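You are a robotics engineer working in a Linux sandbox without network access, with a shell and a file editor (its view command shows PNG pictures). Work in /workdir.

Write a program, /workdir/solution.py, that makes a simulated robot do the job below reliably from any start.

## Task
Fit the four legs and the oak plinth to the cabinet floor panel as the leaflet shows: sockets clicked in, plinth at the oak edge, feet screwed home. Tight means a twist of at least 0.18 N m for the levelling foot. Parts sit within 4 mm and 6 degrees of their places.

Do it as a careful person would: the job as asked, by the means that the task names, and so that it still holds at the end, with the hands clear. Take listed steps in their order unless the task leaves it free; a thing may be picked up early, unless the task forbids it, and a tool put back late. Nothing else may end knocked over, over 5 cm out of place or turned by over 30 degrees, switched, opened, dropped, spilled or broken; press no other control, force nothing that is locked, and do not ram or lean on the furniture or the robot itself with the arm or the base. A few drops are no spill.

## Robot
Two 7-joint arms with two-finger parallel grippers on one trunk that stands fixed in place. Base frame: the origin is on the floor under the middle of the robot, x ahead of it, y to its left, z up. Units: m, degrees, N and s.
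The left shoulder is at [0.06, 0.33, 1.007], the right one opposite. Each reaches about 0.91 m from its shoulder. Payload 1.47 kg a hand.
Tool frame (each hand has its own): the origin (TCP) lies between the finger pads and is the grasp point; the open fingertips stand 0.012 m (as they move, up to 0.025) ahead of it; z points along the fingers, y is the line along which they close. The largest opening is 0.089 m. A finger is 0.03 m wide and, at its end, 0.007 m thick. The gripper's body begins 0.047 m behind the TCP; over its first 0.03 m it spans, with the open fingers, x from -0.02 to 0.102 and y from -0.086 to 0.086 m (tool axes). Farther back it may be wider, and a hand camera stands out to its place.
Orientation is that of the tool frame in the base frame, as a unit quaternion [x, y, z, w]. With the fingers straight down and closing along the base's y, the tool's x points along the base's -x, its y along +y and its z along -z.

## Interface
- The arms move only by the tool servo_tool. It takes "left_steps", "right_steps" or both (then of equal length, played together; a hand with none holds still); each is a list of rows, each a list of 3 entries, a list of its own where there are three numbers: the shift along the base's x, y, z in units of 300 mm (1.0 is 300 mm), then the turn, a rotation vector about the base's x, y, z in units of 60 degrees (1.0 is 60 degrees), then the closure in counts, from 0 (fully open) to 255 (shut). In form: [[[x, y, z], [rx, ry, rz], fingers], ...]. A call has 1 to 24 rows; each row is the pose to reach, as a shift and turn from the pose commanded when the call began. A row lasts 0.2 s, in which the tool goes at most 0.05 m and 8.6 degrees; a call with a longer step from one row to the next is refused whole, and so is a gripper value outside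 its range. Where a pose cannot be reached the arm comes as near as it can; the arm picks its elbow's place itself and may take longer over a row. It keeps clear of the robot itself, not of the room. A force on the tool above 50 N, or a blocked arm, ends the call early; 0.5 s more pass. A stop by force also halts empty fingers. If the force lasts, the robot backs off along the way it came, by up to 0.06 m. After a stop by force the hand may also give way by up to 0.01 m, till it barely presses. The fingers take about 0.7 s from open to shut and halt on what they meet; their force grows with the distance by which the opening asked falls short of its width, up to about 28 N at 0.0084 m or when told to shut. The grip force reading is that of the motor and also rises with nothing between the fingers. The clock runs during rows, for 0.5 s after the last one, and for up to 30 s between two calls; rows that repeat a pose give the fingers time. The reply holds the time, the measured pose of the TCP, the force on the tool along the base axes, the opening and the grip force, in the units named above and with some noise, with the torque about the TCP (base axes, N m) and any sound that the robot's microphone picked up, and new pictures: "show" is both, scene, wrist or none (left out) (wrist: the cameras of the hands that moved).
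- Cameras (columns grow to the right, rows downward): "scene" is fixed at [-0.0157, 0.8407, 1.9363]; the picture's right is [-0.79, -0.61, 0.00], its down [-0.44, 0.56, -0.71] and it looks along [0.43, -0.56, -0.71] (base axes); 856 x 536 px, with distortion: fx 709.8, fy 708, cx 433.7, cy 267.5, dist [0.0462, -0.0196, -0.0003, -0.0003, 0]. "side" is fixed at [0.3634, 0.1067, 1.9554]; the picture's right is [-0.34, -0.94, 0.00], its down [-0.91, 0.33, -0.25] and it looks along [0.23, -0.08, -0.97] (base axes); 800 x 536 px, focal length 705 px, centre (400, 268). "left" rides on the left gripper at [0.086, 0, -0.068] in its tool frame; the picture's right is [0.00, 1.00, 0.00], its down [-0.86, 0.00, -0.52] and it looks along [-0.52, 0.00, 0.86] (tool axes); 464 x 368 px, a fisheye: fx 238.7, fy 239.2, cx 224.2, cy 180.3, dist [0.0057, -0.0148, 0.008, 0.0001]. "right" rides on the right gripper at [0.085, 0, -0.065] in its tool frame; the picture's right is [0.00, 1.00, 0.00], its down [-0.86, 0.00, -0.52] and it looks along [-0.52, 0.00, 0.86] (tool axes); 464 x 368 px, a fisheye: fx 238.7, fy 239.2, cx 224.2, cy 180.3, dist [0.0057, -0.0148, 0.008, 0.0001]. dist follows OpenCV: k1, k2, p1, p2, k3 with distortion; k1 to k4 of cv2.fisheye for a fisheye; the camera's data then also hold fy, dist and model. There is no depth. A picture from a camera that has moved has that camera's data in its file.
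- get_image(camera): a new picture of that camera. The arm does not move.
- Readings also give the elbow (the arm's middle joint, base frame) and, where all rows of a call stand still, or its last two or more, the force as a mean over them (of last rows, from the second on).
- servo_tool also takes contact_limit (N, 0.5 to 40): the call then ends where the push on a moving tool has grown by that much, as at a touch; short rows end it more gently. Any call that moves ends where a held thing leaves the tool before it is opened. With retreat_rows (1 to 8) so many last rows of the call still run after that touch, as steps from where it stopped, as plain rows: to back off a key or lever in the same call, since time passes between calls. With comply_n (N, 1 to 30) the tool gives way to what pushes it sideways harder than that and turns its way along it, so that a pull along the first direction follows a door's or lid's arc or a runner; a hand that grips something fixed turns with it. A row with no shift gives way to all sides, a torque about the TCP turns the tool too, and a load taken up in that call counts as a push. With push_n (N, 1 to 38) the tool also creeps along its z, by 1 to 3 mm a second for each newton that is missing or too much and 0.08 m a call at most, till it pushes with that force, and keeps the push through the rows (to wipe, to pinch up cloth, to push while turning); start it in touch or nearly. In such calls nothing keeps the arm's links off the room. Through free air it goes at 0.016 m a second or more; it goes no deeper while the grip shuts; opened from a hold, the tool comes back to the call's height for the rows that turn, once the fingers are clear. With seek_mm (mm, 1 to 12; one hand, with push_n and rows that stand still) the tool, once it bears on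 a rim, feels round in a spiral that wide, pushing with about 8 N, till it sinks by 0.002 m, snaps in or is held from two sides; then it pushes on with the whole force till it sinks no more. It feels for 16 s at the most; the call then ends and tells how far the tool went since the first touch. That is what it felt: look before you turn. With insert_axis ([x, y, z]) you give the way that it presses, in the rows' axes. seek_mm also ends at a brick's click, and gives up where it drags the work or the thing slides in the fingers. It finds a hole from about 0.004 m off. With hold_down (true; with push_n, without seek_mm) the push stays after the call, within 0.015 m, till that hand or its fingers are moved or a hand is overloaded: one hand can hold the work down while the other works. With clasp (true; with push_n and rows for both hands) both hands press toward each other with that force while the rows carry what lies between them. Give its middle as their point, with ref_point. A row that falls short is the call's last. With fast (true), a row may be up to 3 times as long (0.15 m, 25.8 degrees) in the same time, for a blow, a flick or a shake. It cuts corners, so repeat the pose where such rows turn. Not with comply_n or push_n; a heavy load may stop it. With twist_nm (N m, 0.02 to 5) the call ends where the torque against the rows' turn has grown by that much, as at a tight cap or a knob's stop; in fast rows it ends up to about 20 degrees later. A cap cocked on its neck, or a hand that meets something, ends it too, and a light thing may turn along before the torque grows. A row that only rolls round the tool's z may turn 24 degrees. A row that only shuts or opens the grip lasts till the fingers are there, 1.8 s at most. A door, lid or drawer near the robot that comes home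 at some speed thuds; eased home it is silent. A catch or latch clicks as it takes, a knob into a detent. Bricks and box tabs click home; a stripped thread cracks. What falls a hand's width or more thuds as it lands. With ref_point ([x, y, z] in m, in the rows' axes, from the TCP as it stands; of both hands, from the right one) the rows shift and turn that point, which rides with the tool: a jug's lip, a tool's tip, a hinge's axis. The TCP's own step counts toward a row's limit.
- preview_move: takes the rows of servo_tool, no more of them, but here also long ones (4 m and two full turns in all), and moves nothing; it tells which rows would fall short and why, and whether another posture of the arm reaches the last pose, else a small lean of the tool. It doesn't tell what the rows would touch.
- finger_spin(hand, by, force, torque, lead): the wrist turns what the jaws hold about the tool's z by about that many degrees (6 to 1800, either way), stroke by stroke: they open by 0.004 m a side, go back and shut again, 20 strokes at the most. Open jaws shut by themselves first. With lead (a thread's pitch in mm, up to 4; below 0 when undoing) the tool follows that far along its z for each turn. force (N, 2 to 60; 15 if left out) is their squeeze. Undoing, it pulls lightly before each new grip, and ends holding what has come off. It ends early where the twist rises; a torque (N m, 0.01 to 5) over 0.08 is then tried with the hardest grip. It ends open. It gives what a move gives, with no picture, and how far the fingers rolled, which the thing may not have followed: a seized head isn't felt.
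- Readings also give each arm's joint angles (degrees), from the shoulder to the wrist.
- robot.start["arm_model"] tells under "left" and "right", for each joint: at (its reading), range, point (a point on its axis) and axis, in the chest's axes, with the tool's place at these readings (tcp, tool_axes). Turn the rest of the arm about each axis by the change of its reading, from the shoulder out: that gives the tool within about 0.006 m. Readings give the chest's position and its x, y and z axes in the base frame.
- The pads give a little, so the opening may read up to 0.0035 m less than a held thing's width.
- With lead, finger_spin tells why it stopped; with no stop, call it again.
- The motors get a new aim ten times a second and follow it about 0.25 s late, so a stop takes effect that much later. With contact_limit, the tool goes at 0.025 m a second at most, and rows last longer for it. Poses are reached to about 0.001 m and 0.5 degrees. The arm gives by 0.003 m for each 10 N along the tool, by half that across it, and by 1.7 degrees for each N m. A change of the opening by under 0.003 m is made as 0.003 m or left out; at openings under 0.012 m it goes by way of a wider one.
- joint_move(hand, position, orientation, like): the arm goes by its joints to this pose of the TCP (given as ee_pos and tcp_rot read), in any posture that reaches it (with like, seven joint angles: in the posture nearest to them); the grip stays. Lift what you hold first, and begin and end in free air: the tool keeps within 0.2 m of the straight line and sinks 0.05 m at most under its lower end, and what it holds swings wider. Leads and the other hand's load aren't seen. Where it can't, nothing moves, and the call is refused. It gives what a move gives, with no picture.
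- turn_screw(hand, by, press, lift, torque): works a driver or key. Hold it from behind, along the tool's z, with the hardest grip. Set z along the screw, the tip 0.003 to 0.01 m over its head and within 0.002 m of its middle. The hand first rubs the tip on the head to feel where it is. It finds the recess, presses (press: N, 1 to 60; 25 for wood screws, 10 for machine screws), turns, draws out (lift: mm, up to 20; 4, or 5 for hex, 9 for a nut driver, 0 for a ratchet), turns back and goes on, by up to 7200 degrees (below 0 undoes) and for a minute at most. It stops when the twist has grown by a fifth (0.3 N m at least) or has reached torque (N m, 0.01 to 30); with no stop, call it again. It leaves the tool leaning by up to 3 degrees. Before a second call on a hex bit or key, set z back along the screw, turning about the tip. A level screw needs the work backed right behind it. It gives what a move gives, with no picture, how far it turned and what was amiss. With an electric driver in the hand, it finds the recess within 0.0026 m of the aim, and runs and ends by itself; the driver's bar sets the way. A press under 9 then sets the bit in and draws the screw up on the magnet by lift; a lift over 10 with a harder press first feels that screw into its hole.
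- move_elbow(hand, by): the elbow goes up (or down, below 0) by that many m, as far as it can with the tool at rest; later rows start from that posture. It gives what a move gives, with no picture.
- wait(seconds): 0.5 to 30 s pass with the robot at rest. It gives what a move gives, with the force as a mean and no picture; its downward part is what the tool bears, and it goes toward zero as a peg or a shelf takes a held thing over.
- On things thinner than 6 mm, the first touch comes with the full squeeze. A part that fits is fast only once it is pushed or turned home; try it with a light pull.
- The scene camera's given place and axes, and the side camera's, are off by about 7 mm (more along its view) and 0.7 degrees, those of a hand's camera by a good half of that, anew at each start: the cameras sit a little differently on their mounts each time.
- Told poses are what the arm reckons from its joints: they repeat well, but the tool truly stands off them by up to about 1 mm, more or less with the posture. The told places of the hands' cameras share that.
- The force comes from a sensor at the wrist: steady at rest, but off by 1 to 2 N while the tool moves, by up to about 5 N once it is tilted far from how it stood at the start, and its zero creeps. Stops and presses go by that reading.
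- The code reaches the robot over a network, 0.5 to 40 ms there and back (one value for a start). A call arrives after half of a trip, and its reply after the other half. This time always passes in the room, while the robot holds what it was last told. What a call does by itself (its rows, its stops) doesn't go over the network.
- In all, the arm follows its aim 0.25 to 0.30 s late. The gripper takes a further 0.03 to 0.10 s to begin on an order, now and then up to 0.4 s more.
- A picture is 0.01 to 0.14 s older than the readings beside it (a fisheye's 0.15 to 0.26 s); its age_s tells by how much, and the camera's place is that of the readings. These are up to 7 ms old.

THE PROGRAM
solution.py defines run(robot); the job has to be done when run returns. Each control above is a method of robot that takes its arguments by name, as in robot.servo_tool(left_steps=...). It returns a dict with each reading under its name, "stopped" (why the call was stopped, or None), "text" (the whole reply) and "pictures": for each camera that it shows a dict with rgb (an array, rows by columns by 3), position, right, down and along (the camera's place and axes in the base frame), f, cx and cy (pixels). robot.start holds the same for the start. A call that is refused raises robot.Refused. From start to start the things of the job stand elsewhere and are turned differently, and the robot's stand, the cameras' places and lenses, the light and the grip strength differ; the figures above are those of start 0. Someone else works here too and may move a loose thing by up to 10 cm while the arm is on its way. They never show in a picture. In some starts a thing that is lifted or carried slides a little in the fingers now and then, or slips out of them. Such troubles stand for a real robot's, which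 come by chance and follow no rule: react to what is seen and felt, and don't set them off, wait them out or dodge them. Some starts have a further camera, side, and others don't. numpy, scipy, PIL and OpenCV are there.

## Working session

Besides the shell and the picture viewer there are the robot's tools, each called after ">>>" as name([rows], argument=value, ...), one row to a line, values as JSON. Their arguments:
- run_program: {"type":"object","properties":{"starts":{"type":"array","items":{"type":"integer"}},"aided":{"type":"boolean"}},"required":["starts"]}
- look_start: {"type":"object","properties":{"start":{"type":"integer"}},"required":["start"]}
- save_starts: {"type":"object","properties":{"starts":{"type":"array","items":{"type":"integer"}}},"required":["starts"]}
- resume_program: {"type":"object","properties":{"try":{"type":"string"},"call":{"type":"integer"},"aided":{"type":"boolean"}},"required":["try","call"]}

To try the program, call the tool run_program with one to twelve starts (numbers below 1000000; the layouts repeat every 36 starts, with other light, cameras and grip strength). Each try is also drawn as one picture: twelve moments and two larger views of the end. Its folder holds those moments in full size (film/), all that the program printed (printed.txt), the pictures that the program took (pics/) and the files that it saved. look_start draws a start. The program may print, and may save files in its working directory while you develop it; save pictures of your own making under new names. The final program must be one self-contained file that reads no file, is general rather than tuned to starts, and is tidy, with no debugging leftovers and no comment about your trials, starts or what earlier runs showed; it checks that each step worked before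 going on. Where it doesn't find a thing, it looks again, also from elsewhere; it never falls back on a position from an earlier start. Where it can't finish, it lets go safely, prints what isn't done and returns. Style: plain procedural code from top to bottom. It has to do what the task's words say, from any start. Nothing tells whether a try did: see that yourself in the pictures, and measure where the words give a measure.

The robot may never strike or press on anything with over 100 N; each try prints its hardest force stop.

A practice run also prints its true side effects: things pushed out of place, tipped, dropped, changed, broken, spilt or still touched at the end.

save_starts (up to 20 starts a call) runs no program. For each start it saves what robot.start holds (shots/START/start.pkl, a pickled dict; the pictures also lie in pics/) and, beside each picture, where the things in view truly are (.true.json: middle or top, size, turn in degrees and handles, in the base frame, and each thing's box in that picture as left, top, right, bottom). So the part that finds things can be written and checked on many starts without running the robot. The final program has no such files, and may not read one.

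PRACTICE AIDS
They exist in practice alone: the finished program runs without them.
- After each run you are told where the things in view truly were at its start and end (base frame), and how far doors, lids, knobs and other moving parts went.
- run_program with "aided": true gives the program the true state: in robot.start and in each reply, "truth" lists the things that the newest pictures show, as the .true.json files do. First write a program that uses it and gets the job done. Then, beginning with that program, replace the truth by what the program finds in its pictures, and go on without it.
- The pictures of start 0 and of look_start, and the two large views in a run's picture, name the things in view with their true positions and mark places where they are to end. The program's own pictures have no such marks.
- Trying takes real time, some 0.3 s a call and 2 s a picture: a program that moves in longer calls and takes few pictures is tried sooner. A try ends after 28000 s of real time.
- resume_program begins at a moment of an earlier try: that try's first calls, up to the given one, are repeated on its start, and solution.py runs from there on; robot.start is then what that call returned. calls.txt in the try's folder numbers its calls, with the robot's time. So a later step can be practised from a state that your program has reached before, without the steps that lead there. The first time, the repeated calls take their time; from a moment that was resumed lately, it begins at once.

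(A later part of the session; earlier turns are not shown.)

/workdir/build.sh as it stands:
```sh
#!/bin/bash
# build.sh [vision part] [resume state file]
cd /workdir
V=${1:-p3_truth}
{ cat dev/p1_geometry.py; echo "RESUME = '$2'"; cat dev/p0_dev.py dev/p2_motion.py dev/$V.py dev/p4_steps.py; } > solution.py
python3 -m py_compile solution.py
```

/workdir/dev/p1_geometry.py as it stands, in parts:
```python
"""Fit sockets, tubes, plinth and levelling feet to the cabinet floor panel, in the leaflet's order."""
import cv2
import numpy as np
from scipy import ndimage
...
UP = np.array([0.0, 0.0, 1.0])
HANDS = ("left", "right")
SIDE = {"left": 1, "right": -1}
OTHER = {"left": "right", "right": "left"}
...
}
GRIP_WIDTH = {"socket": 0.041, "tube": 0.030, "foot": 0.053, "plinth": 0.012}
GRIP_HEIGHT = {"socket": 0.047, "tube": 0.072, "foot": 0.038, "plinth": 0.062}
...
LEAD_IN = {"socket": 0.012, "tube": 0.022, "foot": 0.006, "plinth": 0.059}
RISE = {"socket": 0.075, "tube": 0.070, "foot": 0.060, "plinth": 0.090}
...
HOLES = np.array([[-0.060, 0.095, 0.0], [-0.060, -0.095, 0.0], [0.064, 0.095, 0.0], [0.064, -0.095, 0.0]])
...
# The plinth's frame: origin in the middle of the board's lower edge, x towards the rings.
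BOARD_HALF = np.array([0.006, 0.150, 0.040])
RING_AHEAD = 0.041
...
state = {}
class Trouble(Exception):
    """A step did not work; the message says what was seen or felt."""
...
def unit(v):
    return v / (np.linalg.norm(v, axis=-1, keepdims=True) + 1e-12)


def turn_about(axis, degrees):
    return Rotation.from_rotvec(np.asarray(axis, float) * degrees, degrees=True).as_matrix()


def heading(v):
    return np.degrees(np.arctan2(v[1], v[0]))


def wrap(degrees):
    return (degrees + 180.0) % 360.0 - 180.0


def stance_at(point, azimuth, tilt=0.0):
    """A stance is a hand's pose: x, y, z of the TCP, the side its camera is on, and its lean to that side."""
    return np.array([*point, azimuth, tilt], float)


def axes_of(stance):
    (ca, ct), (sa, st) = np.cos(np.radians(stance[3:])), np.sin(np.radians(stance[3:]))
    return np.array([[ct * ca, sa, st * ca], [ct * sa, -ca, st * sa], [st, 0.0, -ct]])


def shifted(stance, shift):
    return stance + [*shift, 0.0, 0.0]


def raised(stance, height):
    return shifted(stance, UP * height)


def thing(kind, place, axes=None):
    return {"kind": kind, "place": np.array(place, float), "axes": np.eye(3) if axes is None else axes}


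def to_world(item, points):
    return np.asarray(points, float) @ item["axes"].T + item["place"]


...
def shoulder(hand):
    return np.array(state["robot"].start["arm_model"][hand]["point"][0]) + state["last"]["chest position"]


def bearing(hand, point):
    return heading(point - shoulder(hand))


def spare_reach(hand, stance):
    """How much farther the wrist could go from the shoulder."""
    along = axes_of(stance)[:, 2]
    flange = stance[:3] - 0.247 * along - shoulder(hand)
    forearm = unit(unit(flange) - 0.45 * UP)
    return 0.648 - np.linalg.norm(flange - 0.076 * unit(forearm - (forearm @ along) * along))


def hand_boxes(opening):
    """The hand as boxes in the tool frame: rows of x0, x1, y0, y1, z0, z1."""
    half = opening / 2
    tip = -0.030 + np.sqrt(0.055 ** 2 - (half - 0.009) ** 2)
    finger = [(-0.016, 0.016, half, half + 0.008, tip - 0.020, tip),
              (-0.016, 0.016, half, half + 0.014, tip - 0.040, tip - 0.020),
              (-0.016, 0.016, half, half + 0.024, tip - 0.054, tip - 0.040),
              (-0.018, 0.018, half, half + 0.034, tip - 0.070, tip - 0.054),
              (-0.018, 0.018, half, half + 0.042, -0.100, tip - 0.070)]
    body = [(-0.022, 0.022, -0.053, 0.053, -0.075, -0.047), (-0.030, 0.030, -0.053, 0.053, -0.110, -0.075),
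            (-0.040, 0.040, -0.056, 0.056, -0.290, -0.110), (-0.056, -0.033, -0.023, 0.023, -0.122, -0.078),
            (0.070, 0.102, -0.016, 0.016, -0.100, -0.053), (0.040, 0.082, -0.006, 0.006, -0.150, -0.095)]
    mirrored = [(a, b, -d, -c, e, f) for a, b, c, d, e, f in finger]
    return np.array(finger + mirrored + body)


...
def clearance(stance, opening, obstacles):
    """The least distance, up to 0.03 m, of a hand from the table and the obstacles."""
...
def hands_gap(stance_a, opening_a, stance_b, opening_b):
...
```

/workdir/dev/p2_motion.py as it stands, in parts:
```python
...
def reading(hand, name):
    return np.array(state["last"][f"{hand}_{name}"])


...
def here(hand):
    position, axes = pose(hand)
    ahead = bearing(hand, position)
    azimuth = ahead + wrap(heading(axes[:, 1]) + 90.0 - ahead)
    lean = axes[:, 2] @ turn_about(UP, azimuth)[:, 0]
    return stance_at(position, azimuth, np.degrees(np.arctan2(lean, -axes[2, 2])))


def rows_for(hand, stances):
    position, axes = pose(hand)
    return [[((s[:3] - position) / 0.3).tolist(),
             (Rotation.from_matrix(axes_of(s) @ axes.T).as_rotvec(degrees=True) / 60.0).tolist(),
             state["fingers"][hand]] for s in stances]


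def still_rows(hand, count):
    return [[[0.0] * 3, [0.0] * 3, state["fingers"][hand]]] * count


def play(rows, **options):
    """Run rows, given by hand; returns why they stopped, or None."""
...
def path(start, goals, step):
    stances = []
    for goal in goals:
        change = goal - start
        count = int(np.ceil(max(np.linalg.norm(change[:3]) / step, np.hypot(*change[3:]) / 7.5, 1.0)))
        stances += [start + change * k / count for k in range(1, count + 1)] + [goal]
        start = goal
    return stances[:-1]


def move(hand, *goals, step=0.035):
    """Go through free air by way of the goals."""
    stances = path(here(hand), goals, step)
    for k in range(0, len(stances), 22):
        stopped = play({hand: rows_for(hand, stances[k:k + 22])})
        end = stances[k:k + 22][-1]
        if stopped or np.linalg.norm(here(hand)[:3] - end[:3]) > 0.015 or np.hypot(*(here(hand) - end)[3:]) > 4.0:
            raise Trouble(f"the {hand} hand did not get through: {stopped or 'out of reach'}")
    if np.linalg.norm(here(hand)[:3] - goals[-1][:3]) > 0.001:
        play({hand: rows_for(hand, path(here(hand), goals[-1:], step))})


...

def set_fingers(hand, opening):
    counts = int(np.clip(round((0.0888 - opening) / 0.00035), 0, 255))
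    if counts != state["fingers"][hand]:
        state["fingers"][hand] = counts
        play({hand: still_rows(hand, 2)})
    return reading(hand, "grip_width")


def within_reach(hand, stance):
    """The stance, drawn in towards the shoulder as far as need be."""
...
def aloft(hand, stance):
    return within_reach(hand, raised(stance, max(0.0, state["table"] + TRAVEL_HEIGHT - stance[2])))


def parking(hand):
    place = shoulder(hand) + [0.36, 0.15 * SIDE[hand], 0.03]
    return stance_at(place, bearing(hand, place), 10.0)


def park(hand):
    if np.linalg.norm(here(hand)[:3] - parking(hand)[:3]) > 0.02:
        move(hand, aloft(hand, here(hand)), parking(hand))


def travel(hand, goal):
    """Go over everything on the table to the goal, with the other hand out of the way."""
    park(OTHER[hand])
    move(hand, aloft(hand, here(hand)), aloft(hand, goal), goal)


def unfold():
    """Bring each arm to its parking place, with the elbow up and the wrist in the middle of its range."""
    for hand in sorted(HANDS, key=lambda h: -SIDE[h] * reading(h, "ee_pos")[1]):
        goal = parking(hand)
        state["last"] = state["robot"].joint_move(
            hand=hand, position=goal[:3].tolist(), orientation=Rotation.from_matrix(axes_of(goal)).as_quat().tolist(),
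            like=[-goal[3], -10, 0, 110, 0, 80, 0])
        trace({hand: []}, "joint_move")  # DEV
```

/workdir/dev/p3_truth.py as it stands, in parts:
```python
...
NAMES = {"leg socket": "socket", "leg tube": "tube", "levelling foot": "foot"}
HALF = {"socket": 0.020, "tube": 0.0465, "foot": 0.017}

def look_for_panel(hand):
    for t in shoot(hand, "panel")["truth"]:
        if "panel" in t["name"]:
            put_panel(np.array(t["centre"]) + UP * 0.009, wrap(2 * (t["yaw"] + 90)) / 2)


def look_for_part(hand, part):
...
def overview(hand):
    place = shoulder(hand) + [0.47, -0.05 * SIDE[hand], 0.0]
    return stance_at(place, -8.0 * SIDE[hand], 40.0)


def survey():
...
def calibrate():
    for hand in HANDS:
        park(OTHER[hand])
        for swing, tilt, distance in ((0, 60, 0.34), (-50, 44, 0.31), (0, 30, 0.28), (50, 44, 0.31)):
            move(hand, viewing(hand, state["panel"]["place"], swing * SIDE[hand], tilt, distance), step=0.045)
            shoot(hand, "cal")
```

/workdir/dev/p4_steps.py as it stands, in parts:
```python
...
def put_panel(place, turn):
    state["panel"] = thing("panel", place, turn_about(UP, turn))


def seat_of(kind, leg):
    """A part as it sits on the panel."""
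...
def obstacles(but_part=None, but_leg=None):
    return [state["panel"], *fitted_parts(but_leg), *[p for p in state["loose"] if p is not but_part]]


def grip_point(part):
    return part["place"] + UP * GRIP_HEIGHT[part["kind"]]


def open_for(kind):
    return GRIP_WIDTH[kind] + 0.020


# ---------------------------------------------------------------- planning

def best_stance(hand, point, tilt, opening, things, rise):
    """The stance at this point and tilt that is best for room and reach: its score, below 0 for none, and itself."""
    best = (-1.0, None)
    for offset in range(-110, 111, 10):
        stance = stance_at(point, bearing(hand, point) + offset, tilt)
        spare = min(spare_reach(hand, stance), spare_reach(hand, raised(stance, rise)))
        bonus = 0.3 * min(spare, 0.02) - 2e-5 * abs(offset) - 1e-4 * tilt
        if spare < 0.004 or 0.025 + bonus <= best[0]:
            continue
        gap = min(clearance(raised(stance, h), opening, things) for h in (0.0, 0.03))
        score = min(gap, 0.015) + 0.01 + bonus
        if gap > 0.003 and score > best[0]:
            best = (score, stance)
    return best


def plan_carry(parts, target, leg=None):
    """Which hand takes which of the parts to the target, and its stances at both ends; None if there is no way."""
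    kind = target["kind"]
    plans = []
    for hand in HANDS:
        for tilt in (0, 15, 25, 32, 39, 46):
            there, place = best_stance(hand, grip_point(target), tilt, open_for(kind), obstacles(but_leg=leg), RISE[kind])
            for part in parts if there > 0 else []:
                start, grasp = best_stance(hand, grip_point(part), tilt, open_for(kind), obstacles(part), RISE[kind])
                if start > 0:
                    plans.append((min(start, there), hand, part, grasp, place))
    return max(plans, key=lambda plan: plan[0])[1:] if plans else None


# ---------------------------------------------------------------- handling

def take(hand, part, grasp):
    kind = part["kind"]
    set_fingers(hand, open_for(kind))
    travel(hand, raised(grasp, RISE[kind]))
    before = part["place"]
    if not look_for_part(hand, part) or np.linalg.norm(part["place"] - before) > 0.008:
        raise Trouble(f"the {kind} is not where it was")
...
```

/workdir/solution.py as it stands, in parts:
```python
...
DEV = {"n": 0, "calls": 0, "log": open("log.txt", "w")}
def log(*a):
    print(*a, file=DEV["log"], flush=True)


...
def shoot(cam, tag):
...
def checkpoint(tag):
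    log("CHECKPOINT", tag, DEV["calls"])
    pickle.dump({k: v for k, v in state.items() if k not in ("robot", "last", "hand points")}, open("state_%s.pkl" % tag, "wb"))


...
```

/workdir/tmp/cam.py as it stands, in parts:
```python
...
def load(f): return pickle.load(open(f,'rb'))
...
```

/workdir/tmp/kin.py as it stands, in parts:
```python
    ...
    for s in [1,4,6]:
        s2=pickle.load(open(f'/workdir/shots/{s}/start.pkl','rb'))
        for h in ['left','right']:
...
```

```bash
cd /workdir; L=runs/013_start3/log.txt; grep -E "PLAN|push_n|TRUE|off" $L | sed "s/('panel'[^)]*), //; s/('socket'[^)]*)//; s/ q [-0-9 ]*//" | cut -c1-230; grep -B12 "STEP 0 0" $L | cut -c1-200
```

```text
PLAN socket left [ 0.682   0.283   0.793  -4.3121  0.    ] [  0.6129   0.0174   0.793  -29.4723   0.    ]
  #41 t=66.0 L n=8 [  0.6133   0.0173   0.7877 -29.1867   1.3638] F [-0.4, 2.1, 29.0] Tz 0.01 w 0.041{'push_n': 30, 'insert_axis': [-0.25016316443541736, 0.14137608885066516, -0.9578262852203585]}  ['heard: snap']
  #42 t=67.6 L n=5 [  0.6126   0.0174   0.788  -29.1844   0.5012] F [3.2, -1.5, 0.8] Tz 0.06 w 0.041{'push_n': 1, 'insert_axis': [-0.25016316443541736, 0.14137608885066516, -0.9578262852203585]}  
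off [-0.0003 -0.     -0.005   0.288   0.5012]
PLAN tube left [  0.655    0.129    0.8125 -18.6744   0.    ] [  0.6129   0.0174   0.836  -29.488    0.    ]
  #56 t=92.2 L n=5 [  0.6118   0.0181   0.8359 -29.3239  -0.058 ] F [-0.4, 0.0, 0.2] Tz 0.01 w 0.0296{'push_n': 10.0, 'insert_axis': [0, 0, -1], 'seek_mm': 5} STOP row 5 (left hand): it sank and bears again, or is held from two si
  #57 t=93.9 L n=6 [  0.6119   0.018    0.8359 -29.3239  -0.058 ] F [-0.6, 0.4, 2.1] Tz 0.01 w 0.0296{'push_n': 1.0, 'insert_axis': [0, 0, -1]}  
inserted tube off [-0.001   0.0006 -0.0001  0.1642 -0.058 ]
PLAN foot right [ 0.755  -0.322   0.778   0.6513  0.    ] [ 0.6129  0.0174  0.889  32.1378  0.    ]
  #71 t=121.8 R n=5 [ 0.6133  0.0185  0.8885 32.1584  0.0317] F [-2.2, -1.4, 9.3] Tz 0.0 w 0.053{'push_n': 10.0, 'insert_axis': [0, 0, -1]}  
  #72 t=123.3 R n=5 [ 0.6132  0.0186  0.8884 32.1585  0.0635] F [-2.0, -1.3, 10.3] Tz 0.0 w 0.053{'push_n': 10.0, 'insert_axis': [0, 0, -1]}  
  #73 t=125.1 R n=6 [ 0.613   0.0174  0.8887 32.1586  0.0952] F [0.0, 1.0, 0.4] Tz 0.01 w 0.053{'push_n': 1.0, 'insert_axis': [0, 0, -1]}  
inserted foot off [ 0.0001 -0.     -0.0003  0.0209  0.0952]
  #81 t=147.1 L n=23 [ 0.6132  0.0169  0.8863 90.6481 -0.1612] F [0.1, -0.1, -0.3] Tz 0.0 w 0.0659{'push_n': 12.0}  
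   TRUE [('tube', [0.613, 0.018, 0.811], -138.0, 0), , ('foot', [0.613, 0.018, 0.867], 97.0, 0)]
  #84 t=155.7 L n=23 [ 0.6132  0.0175  0.8863 90.4863 -0.0814] F [-0.3, 0.3, -0.5] Tz 0.0 w 0.0659{'push_n': 12.0}  
   TRUE [('tube', [0.613, 0.018, 0.811], -143.0, 0), , ('foot', [0.613, 0.018, 0.865], -130.0, 0)]
  #86 t=163.4 L n=23 [ 0.6126  0.0179  0.8845 90.8104  0.1621] F [-0.4, -0.2, 0.0] Tz 0.0 w 0.0663{'push_n': 12.0}  
   TRUE [('tube', [0.613, 0.018, 0.811], -150.0, 0), , ('foot', [0.613, 0.018, 0.863], -2.0, 0)]
  #88 t=171.3 L n=23 [ 0.6133  0.0165  0.8815 90.4049 -0.3239] F [-0.4, 0.0, -0.1] Tz 0.0 w 0.0663{'push_n': 12.0}  
   TRUE [('tube', [0.613, 0.018, 0.811], -154.0, 0), , ('foot', [0.613, 0.018, 0.861], 126.0, 0)]
  #90 t=179.0 L n=23 [ 0.6125  0.0182  0.8809 90.4049  0.    ] F [-0.5, 0.1, -0.6] Tz 0.01 w 0.0659{'push_n': 12.0}  
   TRUE [('tube', [0.613, 0.018, 0.811], 142.0, 0), , ('foot', [0.613, 0.018, 0.86], -99.0, 0)]
  #92 t=186.7 L n=23 [ 0.6136  0.0176  0.8815 90.6483  0.1621] F [0.0, 0.5, -0.2] Tz 0.0 w 0.0663{'push_n': 12.0}  
   TRUE [('tube', [0.613, 0.018, 0.811], -89.0, 0), , ('foot', [0.613, 0.018, 0.86], 29.0, 0)]
   TRUE [('tube', [0.613, 0.018, 0.811], -89.0, 0), , ('foot', [0.613, 0.018, 0.86], 29.0, 0)]
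   TRUE [('tube', [0.614, 0.018, 0.811], -129.0, 0), , ('foot', [0.614, 0.018, 0.86], -10.0, 0)]
   TRUE [('tube', [0.613, 0.018, 0.811], -129.0, 0), , ('foot', [0.614, 0.018, 0.86], -10.0, 0)]
   TRUE [('tube', [0.614, 0.018, 0.811], -169.0, 1), , ('foot', [0.614, 0.017, 0.86], -51.0, 1)]
   TRUE [('tube', [0.613, 0.018, 0.811], -169.0, 0), , ('foot', [0.614, 0.018, 0.86], -51.0, 0)]
   TRUE [('tube', [0.614, 0.018, 0.811], 151.0, 1), , ('foot', [0.614, 0.018, 0.86], -90.0, 1)]
   TRUE [('tube', [0.613, 0.017, 0.811], -169.0, 0), , ('foot', [0.613, 0.017, 0.86], -51.0, 0)]
  #98 t=196.2 L n=22 [  0.6239   0.0498   0.9602 -43.2609  58.5793] F [-2.1, -0.9, -1.4] Tz 0.28 w 0.0445 q 48 30 -45 116 -65 -46 57   
  #99 t=200.7 L n=12 [   0.6315    0.066     0.9281 -110.1015   88.0881] F [-2.6, -1.9, -1.0] Tz 0.26 w 0.0445 q -37 102 94 72 -15 75 -89   
  #100 t=201.8 L n=3 [   0.6326    0.0662    0.8367 -110.2025   87.6051] F [-0.4, -1.7, 14.9] Tz 0.16 w 0.0445 q -33 103 84 65 -10 77 -100   
  #101 t=202.5 L n=1 [   0.6323    0.0661    0.8355 -109.6637   87.0891] F [0.4, -2.2, 27.5] Tz 0.12 w 0.0445 q -34 102 82 66 -8 76 -100   
  #102 t=203.7 L n=5 [   0.6303    0.0602    0.8351 -109.9649   86.4751] F [-2.7, -1.4, -0.9] Tz 0.31 w 0.0445 q -34 101 82 67 -8 74 -100 {'contact_limit': 5.0} STOP row 2 (left hand): touch 
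  #103 t=205.0 L n=2 [   0.6304    0.0604    0.8353 -109.9264   86.725 ] F [-2.7, -1.6, -0.9] Tz 0.3 w 0.0 q -34 101 82 67 -8 75 -100   
  #104 t=206.2 R n=2 [  0.4198  -0.4801   1.0372 -22.5612  10.1469] F [0.0, 0.0, -0.3] Tz 0.01 w 0.0667 q -17 -26 -4 133 -2 63 2   
  #105 t=210.5 R n=19 [ 0.613   0.0176  0.9205 80.0557 22.0688] F [0.0, 0.1, -0.4] Tz 0.01 w 0.0667 q 15 30 16 91 13 48 -60   
  #106 t=212.6 R n=4 [ 0.6126  0.0174  0.881  79.9772 22.024 ] F [0.0, 0.0, -0.3] Tz 0.02 w 0.0667 q 15 32 16 94 13 42 -62 {'contact_limit': 5.0}  
  #107 t=214.3 R n=2 [ 0.6125  0.0175  0.8814 79.9772 22.024 ] F [-0.1, 0.0, -0.3] Tz 0.01 w 0.053 q 15 32 16 94 13 42 -62   
   TRUE [('panel', [0.681, -0.072, 0.749], -85.0, 0), ('tube', [0.613, 0.018, 0.811], -89.0, 0), ('socket', [0.613, 0.018, 0.766], -118.0, 0), ('foot', [0.613, 0.018, 0.86], 29.0, 0)]
  #108 t=215.5 R n=3 [ 0.6129  0.0173  0.8814 74.9049 21.9802] F [-0.5, 0.1, -0.4] Tz 0.0 w 0.053 q 16 31 15 96 13 40 -56   
   STEP 0 0 turner 0.0 holder 0.27 az 74.9
```

```bash
cd /workdir; python3 - <<'E'
s=open('dev/p1_geometry.py').read()
a=s.index('def spare_reach'); b=s.index('def hand_boxes')
s=s[:a]+'''def wrist_point(hand, stance):
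    """Where the wrist is, from the shoulder."""
    along = axes_of(stance)[:, 2]
    flange = stance[:3] - 0.247 * along - shoulder(hand)
    forearm = unit(unit(flange) - 0.45 * UP)
    return flange - 0.076 * unit(forearm - (forearm @ along) * along)


def spare_reach(hand, stance):
    return 0.648 - np.linalg.norm(wrist_point(hand, stance))


def wrist_bend(hand, stance):
    """About how far the tool points below the line of the forearm; the wrist may flip where this is nought."""
    wrist, along = wrist_point(hand, stance), axes_of(stance)[:, 2]
    span = np.linalg.norm(wrist)
    sag = np.arccos(np.clip((span ** 2 + 0.351 ** 2 - 0.298 ** 2) / (2 * span * 0.351), -1, 1)) - np.arcsin(wrist[2] / span)
    return 77.2 - np.degrees(sag + np.arctan2(along @ unit(wrist * [1, 1, 0]), -along[2]))


'''+s[b:]
open('dev/p1_geometry.py','w').write(s)
E
./build.sh; cat > tmp/t1.py <<'E'
import sys,pickle,time,types,json,glob,os
os.chdir('/tmp')
exec(open('/workdir/solution.py').read())
st=pickle.load(open(f'/workdir/shots/0/start.pkl','rb'))
state.update({'robot':types.SimpleNamespace(start=st),'last':st,'hand points':{},'table':0.74,'fitted':[],'loose':[]})
for z in(0.79,0.88,0.96,1.02):
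  print('z',z)
  for tilt in(0,15,25,32,39,46):
    print('  tilt',tilt,' '.join('%4.0f%s'%(wrist_bend('left',stance_at([0.06+r,0.33,z],0,tilt)),'*' if spare_reach('left',stance_at([0.06+r,0.33,z],0,tilt))<0.004 else ' ') for r in np.arange(0.45,0.9,0.05)))
import re
for l in open('/workdir/runs/013_start3/log.txt'):
    m=re.search(r' ([LR]) n=\d+ \[(.*?)\].* q ([-0-9 ]+)',l)
    if m and 'push' not in l:
        s=np.array(m[2].split(),float); h={'L':'left','R':'right'}[m[1]]
        if s[4]>12: print(h,s,'%.0f'%wrist_bend(h,s),m[3])
E
python3 tmp/t1.py | head -52
```

```text
z 0.79
  tilt 0   33    37    42    48    55    65    80*   80*   79*
  tilt 15   10    13    17    22    28    35    45    62*   62*
  tilt 25   -8    -4     0     5    11    17    25    36    50*
  tilt 32  -22   -17   -12    -7    -1     5    12    22    41*
  tilt 39  -36   -30   -25   -19   -14    -7    -0     9    23 
  tilt 46  -50   -44   -38   -32   -26   -19   -12    -3     8 
z 0.88
  tilt 0   48    51    54    59    66    77    87*   87*   86*
  tilt 15   27    28    31    34    39    45    55    70*   70*
  tilt 25   11    12    14    18    22    27    34    45    58*
  tilt 32   -2    -0     2     6    10    15    21    30    49*
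  tilt 39  -15   -13   -10    -7    -2     3     9    16    29 
  tilt 46  -29   -26   -23   -19   -15    -9    -3     4    14 
z 0.96
  tilt 0   61    63    66    70    78    95*   94*   93*   92*
  tilt 15   41    41    43    46    50    56    67    77*   76*
  tilt 25   27    26    27    30    33    38    45    58    64*
  tilt 32   16    15    16    18    21    25    31    40    56*
  tilt 39    4     3     4     6     9    13    18    26    40 
  tilt 46   -8    -9    -8    -6    -3     1     6    13    23 
z 1.02
  tilt 0   71    73    75    80    89   100*   98*   97*   96*
  tilt 15   52    51    53    55    59    66    83*   81*   80*
  tilt 25   38    37    37    39    42    47    54    70*   69*
  tilt 32   28    26    26    27    30    34    40    50    61*
  tilt 39   17    15    15    16    18    22    27    34    52*
  tilt 46    6     3     3     4     6     9    14    20    31 
left [ 0.5295  0.2797  1.0069 -7.8355 39.6006] 12 1 -22 6 150 11 13 -10   
right [ 0.53   -0.2802  1.0079  7.8034 39.9935] 12 16 -22 -12 150 -10 12 5   
left [  0.5558   0.0092   0.9489 -33.0483  59.7855] -34 36 13 -3 140 -2 -34 2   
left [  0.671    0.0108   0.9537 -82.9084  44.3715] 39 -33 73 85 86 -45 50 -42   
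left [  0.6519  -0.0532   0.9374 -32.8833  29.9107] 26 -11 45 59 90 -58 41 33   
left [ 0.6011 -0.0965  0.9526 16.9198 43.9648] 39 21 38 40 84 -74 68 101   
right [ 0.5432 -0.1295  0.9488 22.7171 59.9131] -38 -20 5 44 154 5 -38 -7   
right [ 0.6559 -0.1509  0.9537 72.4458 43.9563] 34 -57 74 90 104 -50 48 -36   
right [ 0.6561 -0.1532  0.9521 72.3347 44.0675] 34 -58 74 90 104 -50 48 -36   
right [ 0.6489 -0.0848  0.9382 22.4868 29.925 ] 21 -38 40 71 108 -63 39 40   
right [  0.6073  -0.034    0.953  -27.0147  43.6471] 34 -4 30 54 102 -75 68 107   
left [  0.6239   0.0498   0.9602 -43.2609  58.5793] -20 48 30 -45 116 -65 -46 57   
left [   0.6315    0.066     0.9281 -110.1015   88.0881] 137 -37 102 94 72 -15 75 -89   
left [   0.6326    0.0662    0.8367 -110.2025   87.6051] 131 -33 103 84 65 -10 77 -100   
left [   0.6323    0.0661    0.8355 -109.6637   87.0891] 129 -34 102 82 66 -8 76 -100   
left [   0.6303    0.0602    0.8351 -109.9649   86.4751] 126 -34 101 82 67 -8 74 -100 
left [   0.6304    0.0604    0.8353 -109.9264   86.725 ] 127 -34 101 82 67 -8 75 -100   
right [ 0.613   0.0176  0.9205 80.0557 22.0688] 46 15 30 16 91 13 48 -60   
right [ 0.6126  0.0174  0.881  79.9772 22.024 ] 41 15 32 16 94 13 42 -62 
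right [ 0.6125  0.0175  0.8814 79.9772 22.024 ] 41 15 32 16 94 13 42 -62   
right [ 0.6129  0.0173  0.8814 74.9049 21.9802] 39 16 31 15 96 13 40 -56   
right [ 0.613   0.0171  0.8815 70.0168 22.0104] 36 18 30 13 97 13 37 -51   
right [ 0.6126  0.017   0.8814 65.1928 21.9734] 34 19 29 12 99 13 35 -46   
right [ 0.6122  0.0174  0.8814 59.7766 22.1099] 32 22 28 10 100 12 33 -40   
```

```bash
cd /workdir; python3 - <<'E'
s=open('dev/p3_truth.py').read()
s=s.replace('''    place = shoulder(hand) + [0.47, -0.05 * SIDE[hand], 0.0]
    return stance_at(place, -8.0 * SIDE[hand], 40.0)''','''    place = shoulder(hand) + [0.52, -0.06 * SIDE[hand], 0.01]
    return stance_at(place, -8.0 * SIDE[hand], 36.0)''')
s=s.replace('''((0, 60, 0.34), (-50, 44, 0.31), (0, 30, 0.28), (50, 44, 0.31))''','''((-55, 46, 0.33), (0, 34, 0.33), (0, 14, 0.27), (55, 46, 0.33))''')
s=s.replace('''def look_for_panel(hand):
    for t in shoot(hand, "panel")["truth"]:
''','''def look_for_panel(hand):
    for t in shoot(hand, "panel")["truth"]:
        part = state["held"][hand]
        if part and (NAMES.get(t["name"]) == part["kind"] or part["kind"] in t["name"]) and np.linalg.norm(t["centre"] - here(hand)[:3]) < 0.07:
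            log("INHAND", part["kind"], t["centre"] - here(hand)[:3] + UP * (GRIP_HEIGHT[part["kind"]] - HALF.get(part["kind"], 0.04)), t["tilt"])
''')
open('dev/p3_truth.py','w').write(s)

s=open('dev/p2_motion.py').read()
a=s.index('def move('); b=s.index('def set_fingers')
s=s[:a]+'''def move(hand, *goals, step=0.045, opening=None):
    """Go through free air by way of the goals."""
    if opening is not None:
        state["fingers"][hand] = closure(opening)
    stances = path(here(hand), goals, step)
    for k in range(0, len(stances), 23):
        stopped = play({hand: rows_for(hand, stances[k:k + 23])})
        error = here(hand) - stances[k:k + 23][-1]
        if stopped or np.linalg.norm(error[:3]) > 0.015 or np.hypot(wrap(error[3]), error[4]) > 4.0:
            raise Trouble(f"the {hand} hand did not get through: {stopped or 'out of reach'}")


def settle(hand, goal):
    """Take out what is left of a move's error."""
    for _ in range(2):
        if np.linalg.norm(here(hand)[:3] - goal[:3]) > 0.0008:
            play({hand: rows_for(hand, path(here(hand), [goal], 0.01) + [goal])})


def feel(hand, goal, limit=5.0):
    """Go slowly to the goal, or till the hand touches something; returns how far it is from the goal."""
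    play({hand: rows_for(hand, path(here(hand), [goal], 0.01)[:24])}, contact_limit=limit)
    return np.linalg.norm(here(hand)[:3] - goal[:3])


def press(hand, force, rows, **options):
    """Push down. The arm yields outwards under a load, so the push is aimed a little inwards."""
    inward = unit((shoulder(hand) - here(hand)[:3]) * [1, 1, 0])
    axis = -UP if "seek_mm" in options else unit(0.3 * inward - UP)
    play({hand: still_rows(hand, rows)}, push_n=force, insert_axis=axis.tolist(), **options)


def closure(opening):
    return int(np.clip(round((0.0888 - opening) / 0.00035), 0, 255))


'''+s[b:]
s=s.replace('''    counts = int(np.clip(round((0.0888 - opening) / 0.00035), 0, 255))
    if counts != state["fingers"][hand]:
        state["fingers"][hand] = counts
        play({hand: still_rows(hand, 2)})
''','''    state["fingers"][hand] = closure(opening)
    play({hand: still_rows(hand, 1)})
''')
s=s.replace('''def travel(hand, goal):
    """Go over everything on the table to the goal, with the other hand out of the way."""
    park(OTHER[hand])
    move(hand, aloft(hand, here(hand)), aloft(hand, goal), goal)''','''def travel(hand, goal, opening=None):
    """Go over everything on the table to the goal, with the other hand out of the way."""
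    park(OTHER[hand])
    move(hand, aloft(hand, here(hand)), aloft(hand, goal), goal, opening=opening)''')
s=s.replace('''    for goal in goals:
        change = goal - start
''','''    for goal in goals:
        change = goal - start
        if np.abs(change * [1000, 1000, 1000, 1, 1]).max() < 3 and goal is not goals[-1]:
            continue
''')
s=s.replace('''np.hypot(*change[3:]) / 7.5''','''np.hypot(*change[3:]) / 8.0''')
s=s.replace('''    return stances[:-1]
''','''    return stances[:-1]
''')
s=s.replace('''shoulder(hand) + [0.36, 0.15 * SIDE[hand], 0.03]
    return stance_at(place, bearing(hand, place), 10.0)''','''shoulder(hand) + [0.44, 0.12 * SIDE[hand], 0.0]
    return stance_at(place, bearing(hand, place), 10.0)''').replace('like=[-goal[3], -10, 0, 110, 0, 80, 0]','like=[-goal[3], -15, 0, 125, 0, 55, 0]')
open('dev/p2_motion.py','w').write(s)

s=open('dev/p4_steps.py').read()
a=s.index('# ---------------------------------------------------------------- planning')
s=s[:a]+'''# ---------------------------------------------------------------- planning

def best_stance(hand, point, tilt, opening, things, rise):
    """The stance at this point and tilt that is best for room and reach: its score, below 0 for none, and itself."""
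    best = (-1.0, None)
    for offset in sorted(range(-110, 111, 10), key=abs):
        stance = stance_at(point, bearing(hand, point) + offset, tilt)
        spare = min(spare_reach(hand, stance), spare_reach(hand, raised(stance, rise)))
        if spare < 0.004 or wrist_bend(hand, aloft(hand, stance)) < 10:
            continue
        bonus = 0.3 * min(spare, 0.02) + 1e-4 * min(wrist_bend(hand, stance), 15) - 2e-5 * abs(offset) - 1e-4 * tilt
        if 0.03 + bonus > best[0]:
            gap = min(clearance(raised(stance, h), opening, things) for h in (0.0, 0.03))
            score = min(gap, 0.015) + 0.015 + bonus
            if gap > 0.005 and score > best[0]:
                best = (score, stance)
    return best


def plan_carries(parts, targets, legs):
    """For each part and target: the score, hand and stances at both ends of the best way to carry it there."""
    kind = parts[0]["kind"]
    plans = {(i, j): (-1.0,) for i in range(len(parts)) for j in range(len(targets))}
    for hand in HANDS:
        for tilt in (0, 15, 25, 32, 39, 46):
            grasps = [best_stance(hand, grip_point(p), tilt, open_for(kind), obstacles(but_part=p), RISE[kind])
                      for p in parts]
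            places = [best_stance(hand, grip_point(t), tilt, open_for(kind), obstacles(but_leg=leg), RISE[kind])
                      for t, leg in zip(targets, legs)]
            for i, j in plans:
                score = min(grasps[i][0], places[j][0])
                if score > plans[i, j][0]:
                    plans[i, j] = (score, hand, grasps[i][1], places[j][1])
    return plans


# ---------------------------------------------------------------- handling

def take(hand, part, grasp):
    kind = part["kind"]
    travel(hand, raised(grasp, RISE[kind]), open_for(kind))
    before = part["place"]
    if not look_for_part(hand, part) or np.linalg.norm(part["place"] - before) > 0.008:
        raise Trouble(f"the {kind} is not where it was")
    grasp = stance_at(grip_point(part), *grasp[3:])
    if feel(hand, grasp) > 0.003:
        raise Trouble(f"the hand met something on its way down to the {kind}")
    settle(hand, grasp)
    if abs(set_fingers(hand, 0.0) - GRIP_WIDTH[kind]) > 0.004:
        raise Trouble(f"the fingers did not close on the {kind}")
    state["held"][hand] = part
    state["loose"] = [p for p in state["loose"] if p is not part]
    move(hand, raised(grasp, RISE[kind]), step=0.02)


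def let_go(hand, kind):
    state["held"][hand] = None
    set_fingers(hand, open_for(kind))
    move(hand, within_reach(hand, raised(here(hand), RISE[kind])), step=0.025)


def bring(hand, kind, leg, place):
    """Carry the held part over its seat, as the panel is seen now; returns the stance in which it would sit."""
    travel(hand, aloft(hand, place))
    turn = heading(state["panel"]["axes"][:, 0])
    look_for_panel(hand)
    place = stance_at(grip_point(seat_of(kind, leg)), place[3] + heading(state["panel"]["axes"][:, 0]) - turn, place[4])
    over = raised(place, LEAD_IN[kind] + 0.015)
    move(hand, aloft(hand, place), raised(place, RISE[kind]), over, step=0.03)
    settle(hand, over)
    return place


def insert(hand, kind, place):
    feel(hand, raised(place, -0.003), 4.0)
    if here(hand)[2] > place[2] + 0.6 * LEAD_IN[kind]:
        press(hand, 9.0, 3, seek_mm=5)
    if here(hand)[2] > place[2] + 0.6 * LEAD_IN[kind]:
        raise Trouble(f"the {kind} did not go in")
    press(hand, 30.0 if kind == "socket" else 10.0, 7 if kind == "socket" else 4)
    press(hand, 1.0, 4)
    log("inserted", kind, "off", here(hand) - place)  # DEV
    if here(hand)[2] > place[2] + 0.003:
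        raise Trouble(f"the {kind} did not go in")


def fit_round(kind):
    legs = [leg for leg in range(4) if (kind, leg) not in state["fitted"]]
    parts = [p for p in state["loose"] if p["kind"] == kind]
    if not parts:
        raise Trouble(f"no loose {kind} is to be seen")
    plans = plan_carries(parts, [seat_of(kind, leg) for leg in legs], legs)
    count = min(len(parts), len(legs))
    pairs = max((list(zip(a, b)) for a in permutations(range(len(parts)), count) for b in combinations(range(len(legs)), count)),
                key=lambda pairs: sum(plans[pair][0] for pair in pairs))
    i, j = max(pairs, key=lambda pair: plans[pair][0])
    if plans[i, j][0] < 0:
        raise Trouble(f"no {kind} can be brought to its place")
    _, hand, grasp, place = plans[i, j]
    log("PLAN", kind, legs[j], hand, grasp, place, plans[i, j][0])  # DEV
    take(hand, parts[i], grasp)
    insert(hand, kind, bring(hand, kind, legs[j], place))
    state["fitted"].append((kind, legs[j]))
    let_go(hand, kind)


def fit_plinth():
    hand = "right"
    part = [p for p in state["loose"] if p["kind"] == "plinth"][0]
    take(hand, part, stance_at(grip_point(part), heading(part["axes"][:, 0]) - 90))
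    seat = seat_of("plinth", None)
    insert(hand, "plinth", bring(hand, "plinth", None, stance_at(grip_point(seat), heading(seat["axes"][:, 0]) - 90)))
    state["fitted"].append(("plinth", 0))
    let_go(hand, "plinth")


def slide_panel(place, turn):
    """Slide the panel by its two front tubes, one in each hand."""
    start, start_turn = state["panel"]["place"], heading(state["panel"]["axes"][:, 0])

    def stances(share):
        turned = start_turn + share * (turn - start_turn)
        panel = thing("panel", start + share * (place - start), turn_about(UP, turned))
        return {hand: stance_at(to_world(panel, HOLES[leg] + UP * 0.064), turned - 35 * SIDE[hand], 22)
                for leg, hand in enumerate(HANDS)}

    for hand in HANDS:
        move(hand, aloft(hand, here(hand)))
    for hand in sorted(HANDS, key=lambda h: np.linalg.norm(here(h)[:3] - start)):
        goal = stances(0.0)[hand]
        move(hand, aloft(hand, goal), raised(goal, RISE["tube"]), opening=open_for("tube"))
        feel(hand, goal)
    for hand in HANDS:
        set_fingers(hand, 0.0)
    steps = [stances(0.5 - 0.5 * np.cos(np.pi * k / 14)) for k in range(1, 15)]
    play({hand: rows_for(hand, [s[hand] for s in steps]) for hand in HANDS})
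    put_panel(place, turn)
    for hand in HANDS:
        set_fingers(hand, open_for("tube"))
    for hand in HANDS:
        move(hand, aloft(hand, here(hand)), step=0.03)
    park("left")
    look_for_panel("right")
    log("slid", state["panel"]["place"] - place, heading(state["panel"]["axes"][:, 0]) - turn)  # DEV


def run_down(leg):
    """Spin the foot down its thread with one hand, bearing on it so that the tube stays."""
    hand = HANDS[leg % 2]
    point = grip_point(seat_of("foot", leg))
    travel(hand, aloft(hand, stance_at(point, bearing(hand, point) + 60.0)), 0.067)
    look_for_panel(hand)
    point = grip_point(seat_of("foot", leg)) - UP * 0.004
    start = stance_at(point, bearing(hand, point) + 120.0)
    move(hand, raised(start, 0.04))
    feel(hand, start)
    settle(hand, start)
    turns = [[0, 0, -k * 23.5 / 60] for k in range(11)]
    rows = [[[0, 0, 0], turn, 255] for turn in turns[:1] + turns] + [[[0, 0, 0], turn, closure(0.067)] for turn in turns[::-1]]
    for stroke in range(5):
        play({hand: rows}, push_n=12.0)
    state["fitted"].append(("run down", leg))
    move(hand, within_reach(hand, raised(here(hand), RISE["foot"])), step=0.025)


def tighten(leg):
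    holder, turner = HANDS[leg % 2], HANDS[1 - leg % 2]
    turn = heading(state["panel"]["axes"][:, 0])
    hold = stance_at(to_world(state["panel"], HOLES[leg] + UP * 0.068), turn - SIDE[holder] * (120 if leg < 2 else 95), 88)
    along = axes_of(hold)[:, 2]
    hold = shifted(hold, -0.012 * along)
    point = grip_point(seat_of("foot", leg))
    best = (-1.0, None)
    for tilt in (15, 22, 30, 38):
        for azimuth in range(-130, 131, 10):
            sweep = [stance_at(point, azimuth - a, tilt) for a in (0, 20, 40)]
            if min(spare_reach(turner, raised(s, 0.04)) for s in sweep) > 0.008:
                gap = min(min(hands_gap(s, 0.066, hold, 0.03), clearance(s, 0.066, obstacles(but_leg=leg)) + 0.01) for s in sweep)
                best = max(best, (gap - 2e-4 * tilt, sweep[0]), key=lambda b: b[0])
    start = best[1]
    log("TIGHTEN", leg, hold, best)  # DEV
    back = shifted(hold, -0.05 * along)
    above = stance_at(back[:3] + UP * 0.12, back[3], 30)
    if here(holder)[4] < 60:
        travel(holder, above, 0.044)
    move(holder, raised(back, 0.10), raised(back, 0.03))
    feel(holder, back)
    feel(holder, hold)
    settle(holder, hold)
    set_fingers(holder, 0.0)
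    move(turner, aloft(turner, start), raised(start, 0.04), opening=0.066)
    feel(turner, start)
    settle(turner, start)
    for stroke in range(3 if leg == 3 else 1):
        log("   OPEN turner", reading(turner, "ft_torque")[2], "holder", reading(holder, "ft_torque")[2])
        set_fingers(turner, 0.0)
        for k in range(8):
            play({turner: [[[0, 0, 0], [0, 0, -5 / 60], 255]] * 2})
            log("   STEP", stroke, k, "turner", reading(turner, "ft_torque")[2], "holder", reading(holder, "ft_torque")[2], "az %.1f" % here(turner)[3])
        set_fingers(turner, 0.066)
        move(turner, start)
    move(turner, raised(here(turner), 0.04), step=0.02)
    park(turner)
    set_fingers(holder, 0.044)
    move(holder, back, raised(back, 0.10), step=0.02)
    if leg >= 2:
        move(holder, above)
    state["fitted"].append(("tight", leg))


def recover():
    for hand in HANDS:
        if state["held"][hand]:
            raise Trouble("still holding")
        set_fingers(hand, min(0.088, reading(hand, "grip_width") + 0.02))
        move(hand, aloft(hand, here(hand)))
    survey()


def count(kind):
    return sum(k == kind for k, _ in state["fitted"])


def next_step():
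    if count("socket") < 4:
        fit_round("socket")
    elif count("tube") < 4:
        fit_round("tube")
    elif count("plinth") < 1:
        if np.linalg.norm(state["panel"]["place"][:2] - [0.63, -0.015]) > 0.012:
            slide_panel(np.array([0.63, -0.015, 0.758]), 0.0)
        fit_plinth()
    elif count("foot") < 4:
        fit_round("foot")
    elif count("run down") < 4:
        run_down([leg for leg in (1, 3, 2, 0) if ("run down", leg) not in state["fitted"]][0])
    else:
        tighten([leg for leg in (0, 2, 1, 3) if ("tight", leg) not in state["fitted"]][0])


def run(robot):
    state.update({"robot": robot, "last": robot.start, "hand points": {}, "fingers": dict.fromkeys(HANDS, 0),
                  "held": dict.fromkeys(HANDS), "fitted": [], "loose": [], "table": 0.74})
    try:
        unfold()
        survey()
        calibrate()
        troubles = 0
        while count("tight") < 4 and troubles < 3:
            try:
                checkpoint(len(state["fitted"]))  # DEV
                next_step()
            except Trouble as trouble:
                troubles += 1
                print(trouble, "t=%.0f" % state["last"]["time"])
                log("TROUBLE", trouble)  # DEV
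                recover()
        for hand in HANDS:
            park(hand)
    except Exception as error:  # DEV
        import traceback  # DEV
        log(traceback.format_exc())  # DEV
        print("ERROR", repr(error))  # DEV
'''
open('dev/p4_steps.py','w').write(s)
s=open('dev/p1_geometry.py').read()
s=s.replace('import cv2\n','from itertools import combinations, permutations\n\nimport cv2\n',1).replace('"plinth": 0.012}','"plinth": 0.016}').replace('BOARD_HALF = np.array([0.006,','BOARD_HALF = np.array([0.008,')
open('dev/p1_geometry.py','w').write(s)
E
./build.sh
cat > tmp/planall.py <<'E'
import sys,pickle,time,types,json,glob,os
os.chdir('/tmp')
exec(open('/workdir/solution.py').read())
for s in range(36):
    st=pickle.load(open(f'/workdir/shots/{s}/start.pkl','rb'))
    state.update({'robot':types.SimpleNamespace(start=st),'last':st,'hand points':{},'table':0.74,'fitted':[],'loose':[]})
    T=[t for f in glob.glob(f'/workdir/shots/{s}/pics/*.true.json') for t in json.load(open(f))['things']]
    for t in T:
        if 'panel' in t['name']: put_panel(np.array(t["centre"]) + UP * 0.009, wrap(2 * (t["yaw"] + 90)) / 2)
        if t['name'] in NAMES:
            part = thing(NAMES[t["name"]], np.array(t["centre"]) - UP * HALF[NAMES[t["name"]]])
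            if not any(np.linalg.norm(p['place']-part['place'])<0.01 for p in state['loose']): state['loose'].append(part)
    state['loose'].append(thing('plinth',[0.715,-0.447,0.748],turn_about(UP,90)))
    o='%2d '%(s); t0=time.time()
    for kind in('socket','tube','foot'):
        if kind=='foot': put_panel([0.63,-0.015,0.758],0); state['fitted'].append(('plinth',0)); state['loose'].pop()
        for n in range(4):
            legs = [leg for leg in range(4) if (kind, leg) not in state["fitted"]]
            parts = [p for p in state["loose"] if p["kind"] == kind]
            plans = plan_carries(parts, [seat_of(kind, leg) for leg in legs], legs)
            c = min(len(parts), len(legs))
            pairs = max((list(zip(a, b)) for a in permutations(range(len(parts)), c) for b in combinations(range(len(legs)), c)), key=lambda pairs: sum(plans[pair][0] for pair in pairs))
            i, j = max(pairs, key=lambda pair: plans[pair][0]); part=parts[i]; leg=legs[j]
            if plans[i,j][0]<0: o+=' %dNONE  '%leg
            else:
                _,h,g,pc=plans[i,j]; o+=' %d%s%02d/%02d'%(leg,h[0].upper(),g[4],1000*min(clearance(g,open_for(kind),obstacles(part)),clearance(pc,open_for(kind),obstacles(but_leg=leg))))
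            state['loose']=[p for p in state['loose'] if p is not part]
            state['fitted'].append((kind,leg))
        o+=' |'
    if 'NONE' in o or s<6: print(o,'%.1fs'%(time.time()-t0))
E
python3 tmp/planall.py
```

```text
 0  0L00/21 1L25/21 2L25/21 3R32/10 | 1R00/30 0L00/17 3R15/30 2L25/30 | 0R00/30 1R00/30 3R15/28 2R32/26 | 5.0s
 1  0L00/19 1L15/22 2L15/22 3L32/21 | 0L00/20 1L15/28 2L15/30 3R15/30 | 0R00/30 1R00/30 3R00/30 2R25/27 | 5.1s
 2  0L00/21 1L15/20 2L25/21 3L39/20 | 0L00/18 3R00/30 1L15/15 2R25/30 | 0R00/30 1R00/30 3R00/30 2R25/27 | 5.5s
 3  0L00/21 1L15/22 2L15/22 3L46/16 | 0L00/23 1R15/30 2L15/30 3R15/30 | 0R00/30 1R00/30 3R00/30 2R32/26 | 5.4s
 4  0L00/21 1L15/22 2L25/21 3R39/14 | 0L00/20 1L15/30 3R15/30 2R25/30 | 0R00/30 1R00/30 3R00/30 2R25/27 | 4.9s
 5  0L00/21 1L15/20 2L15/22 3L46/21 | 0L00/24 3R15/24 1L15/17 2R25/30 | 0R00/30 1R00/30 3R00/30 2R39/26 | 4.9s
18  0L15/20 1L32/19 2L32/21 3NONE   | 1R00/30 0L15/30 3R15/16 2L32/27 | 0R00/30 1R00/30 3R00/30 2R39/26 | 5.2s
29  0L00/15 2L25/19 1L32/21 3NONE   | 0L00/27 1R15/30 3R25/30 2L25/30 | 0R00/30 1R00/30 3R00/30 2R32/26 | 4.6s
```

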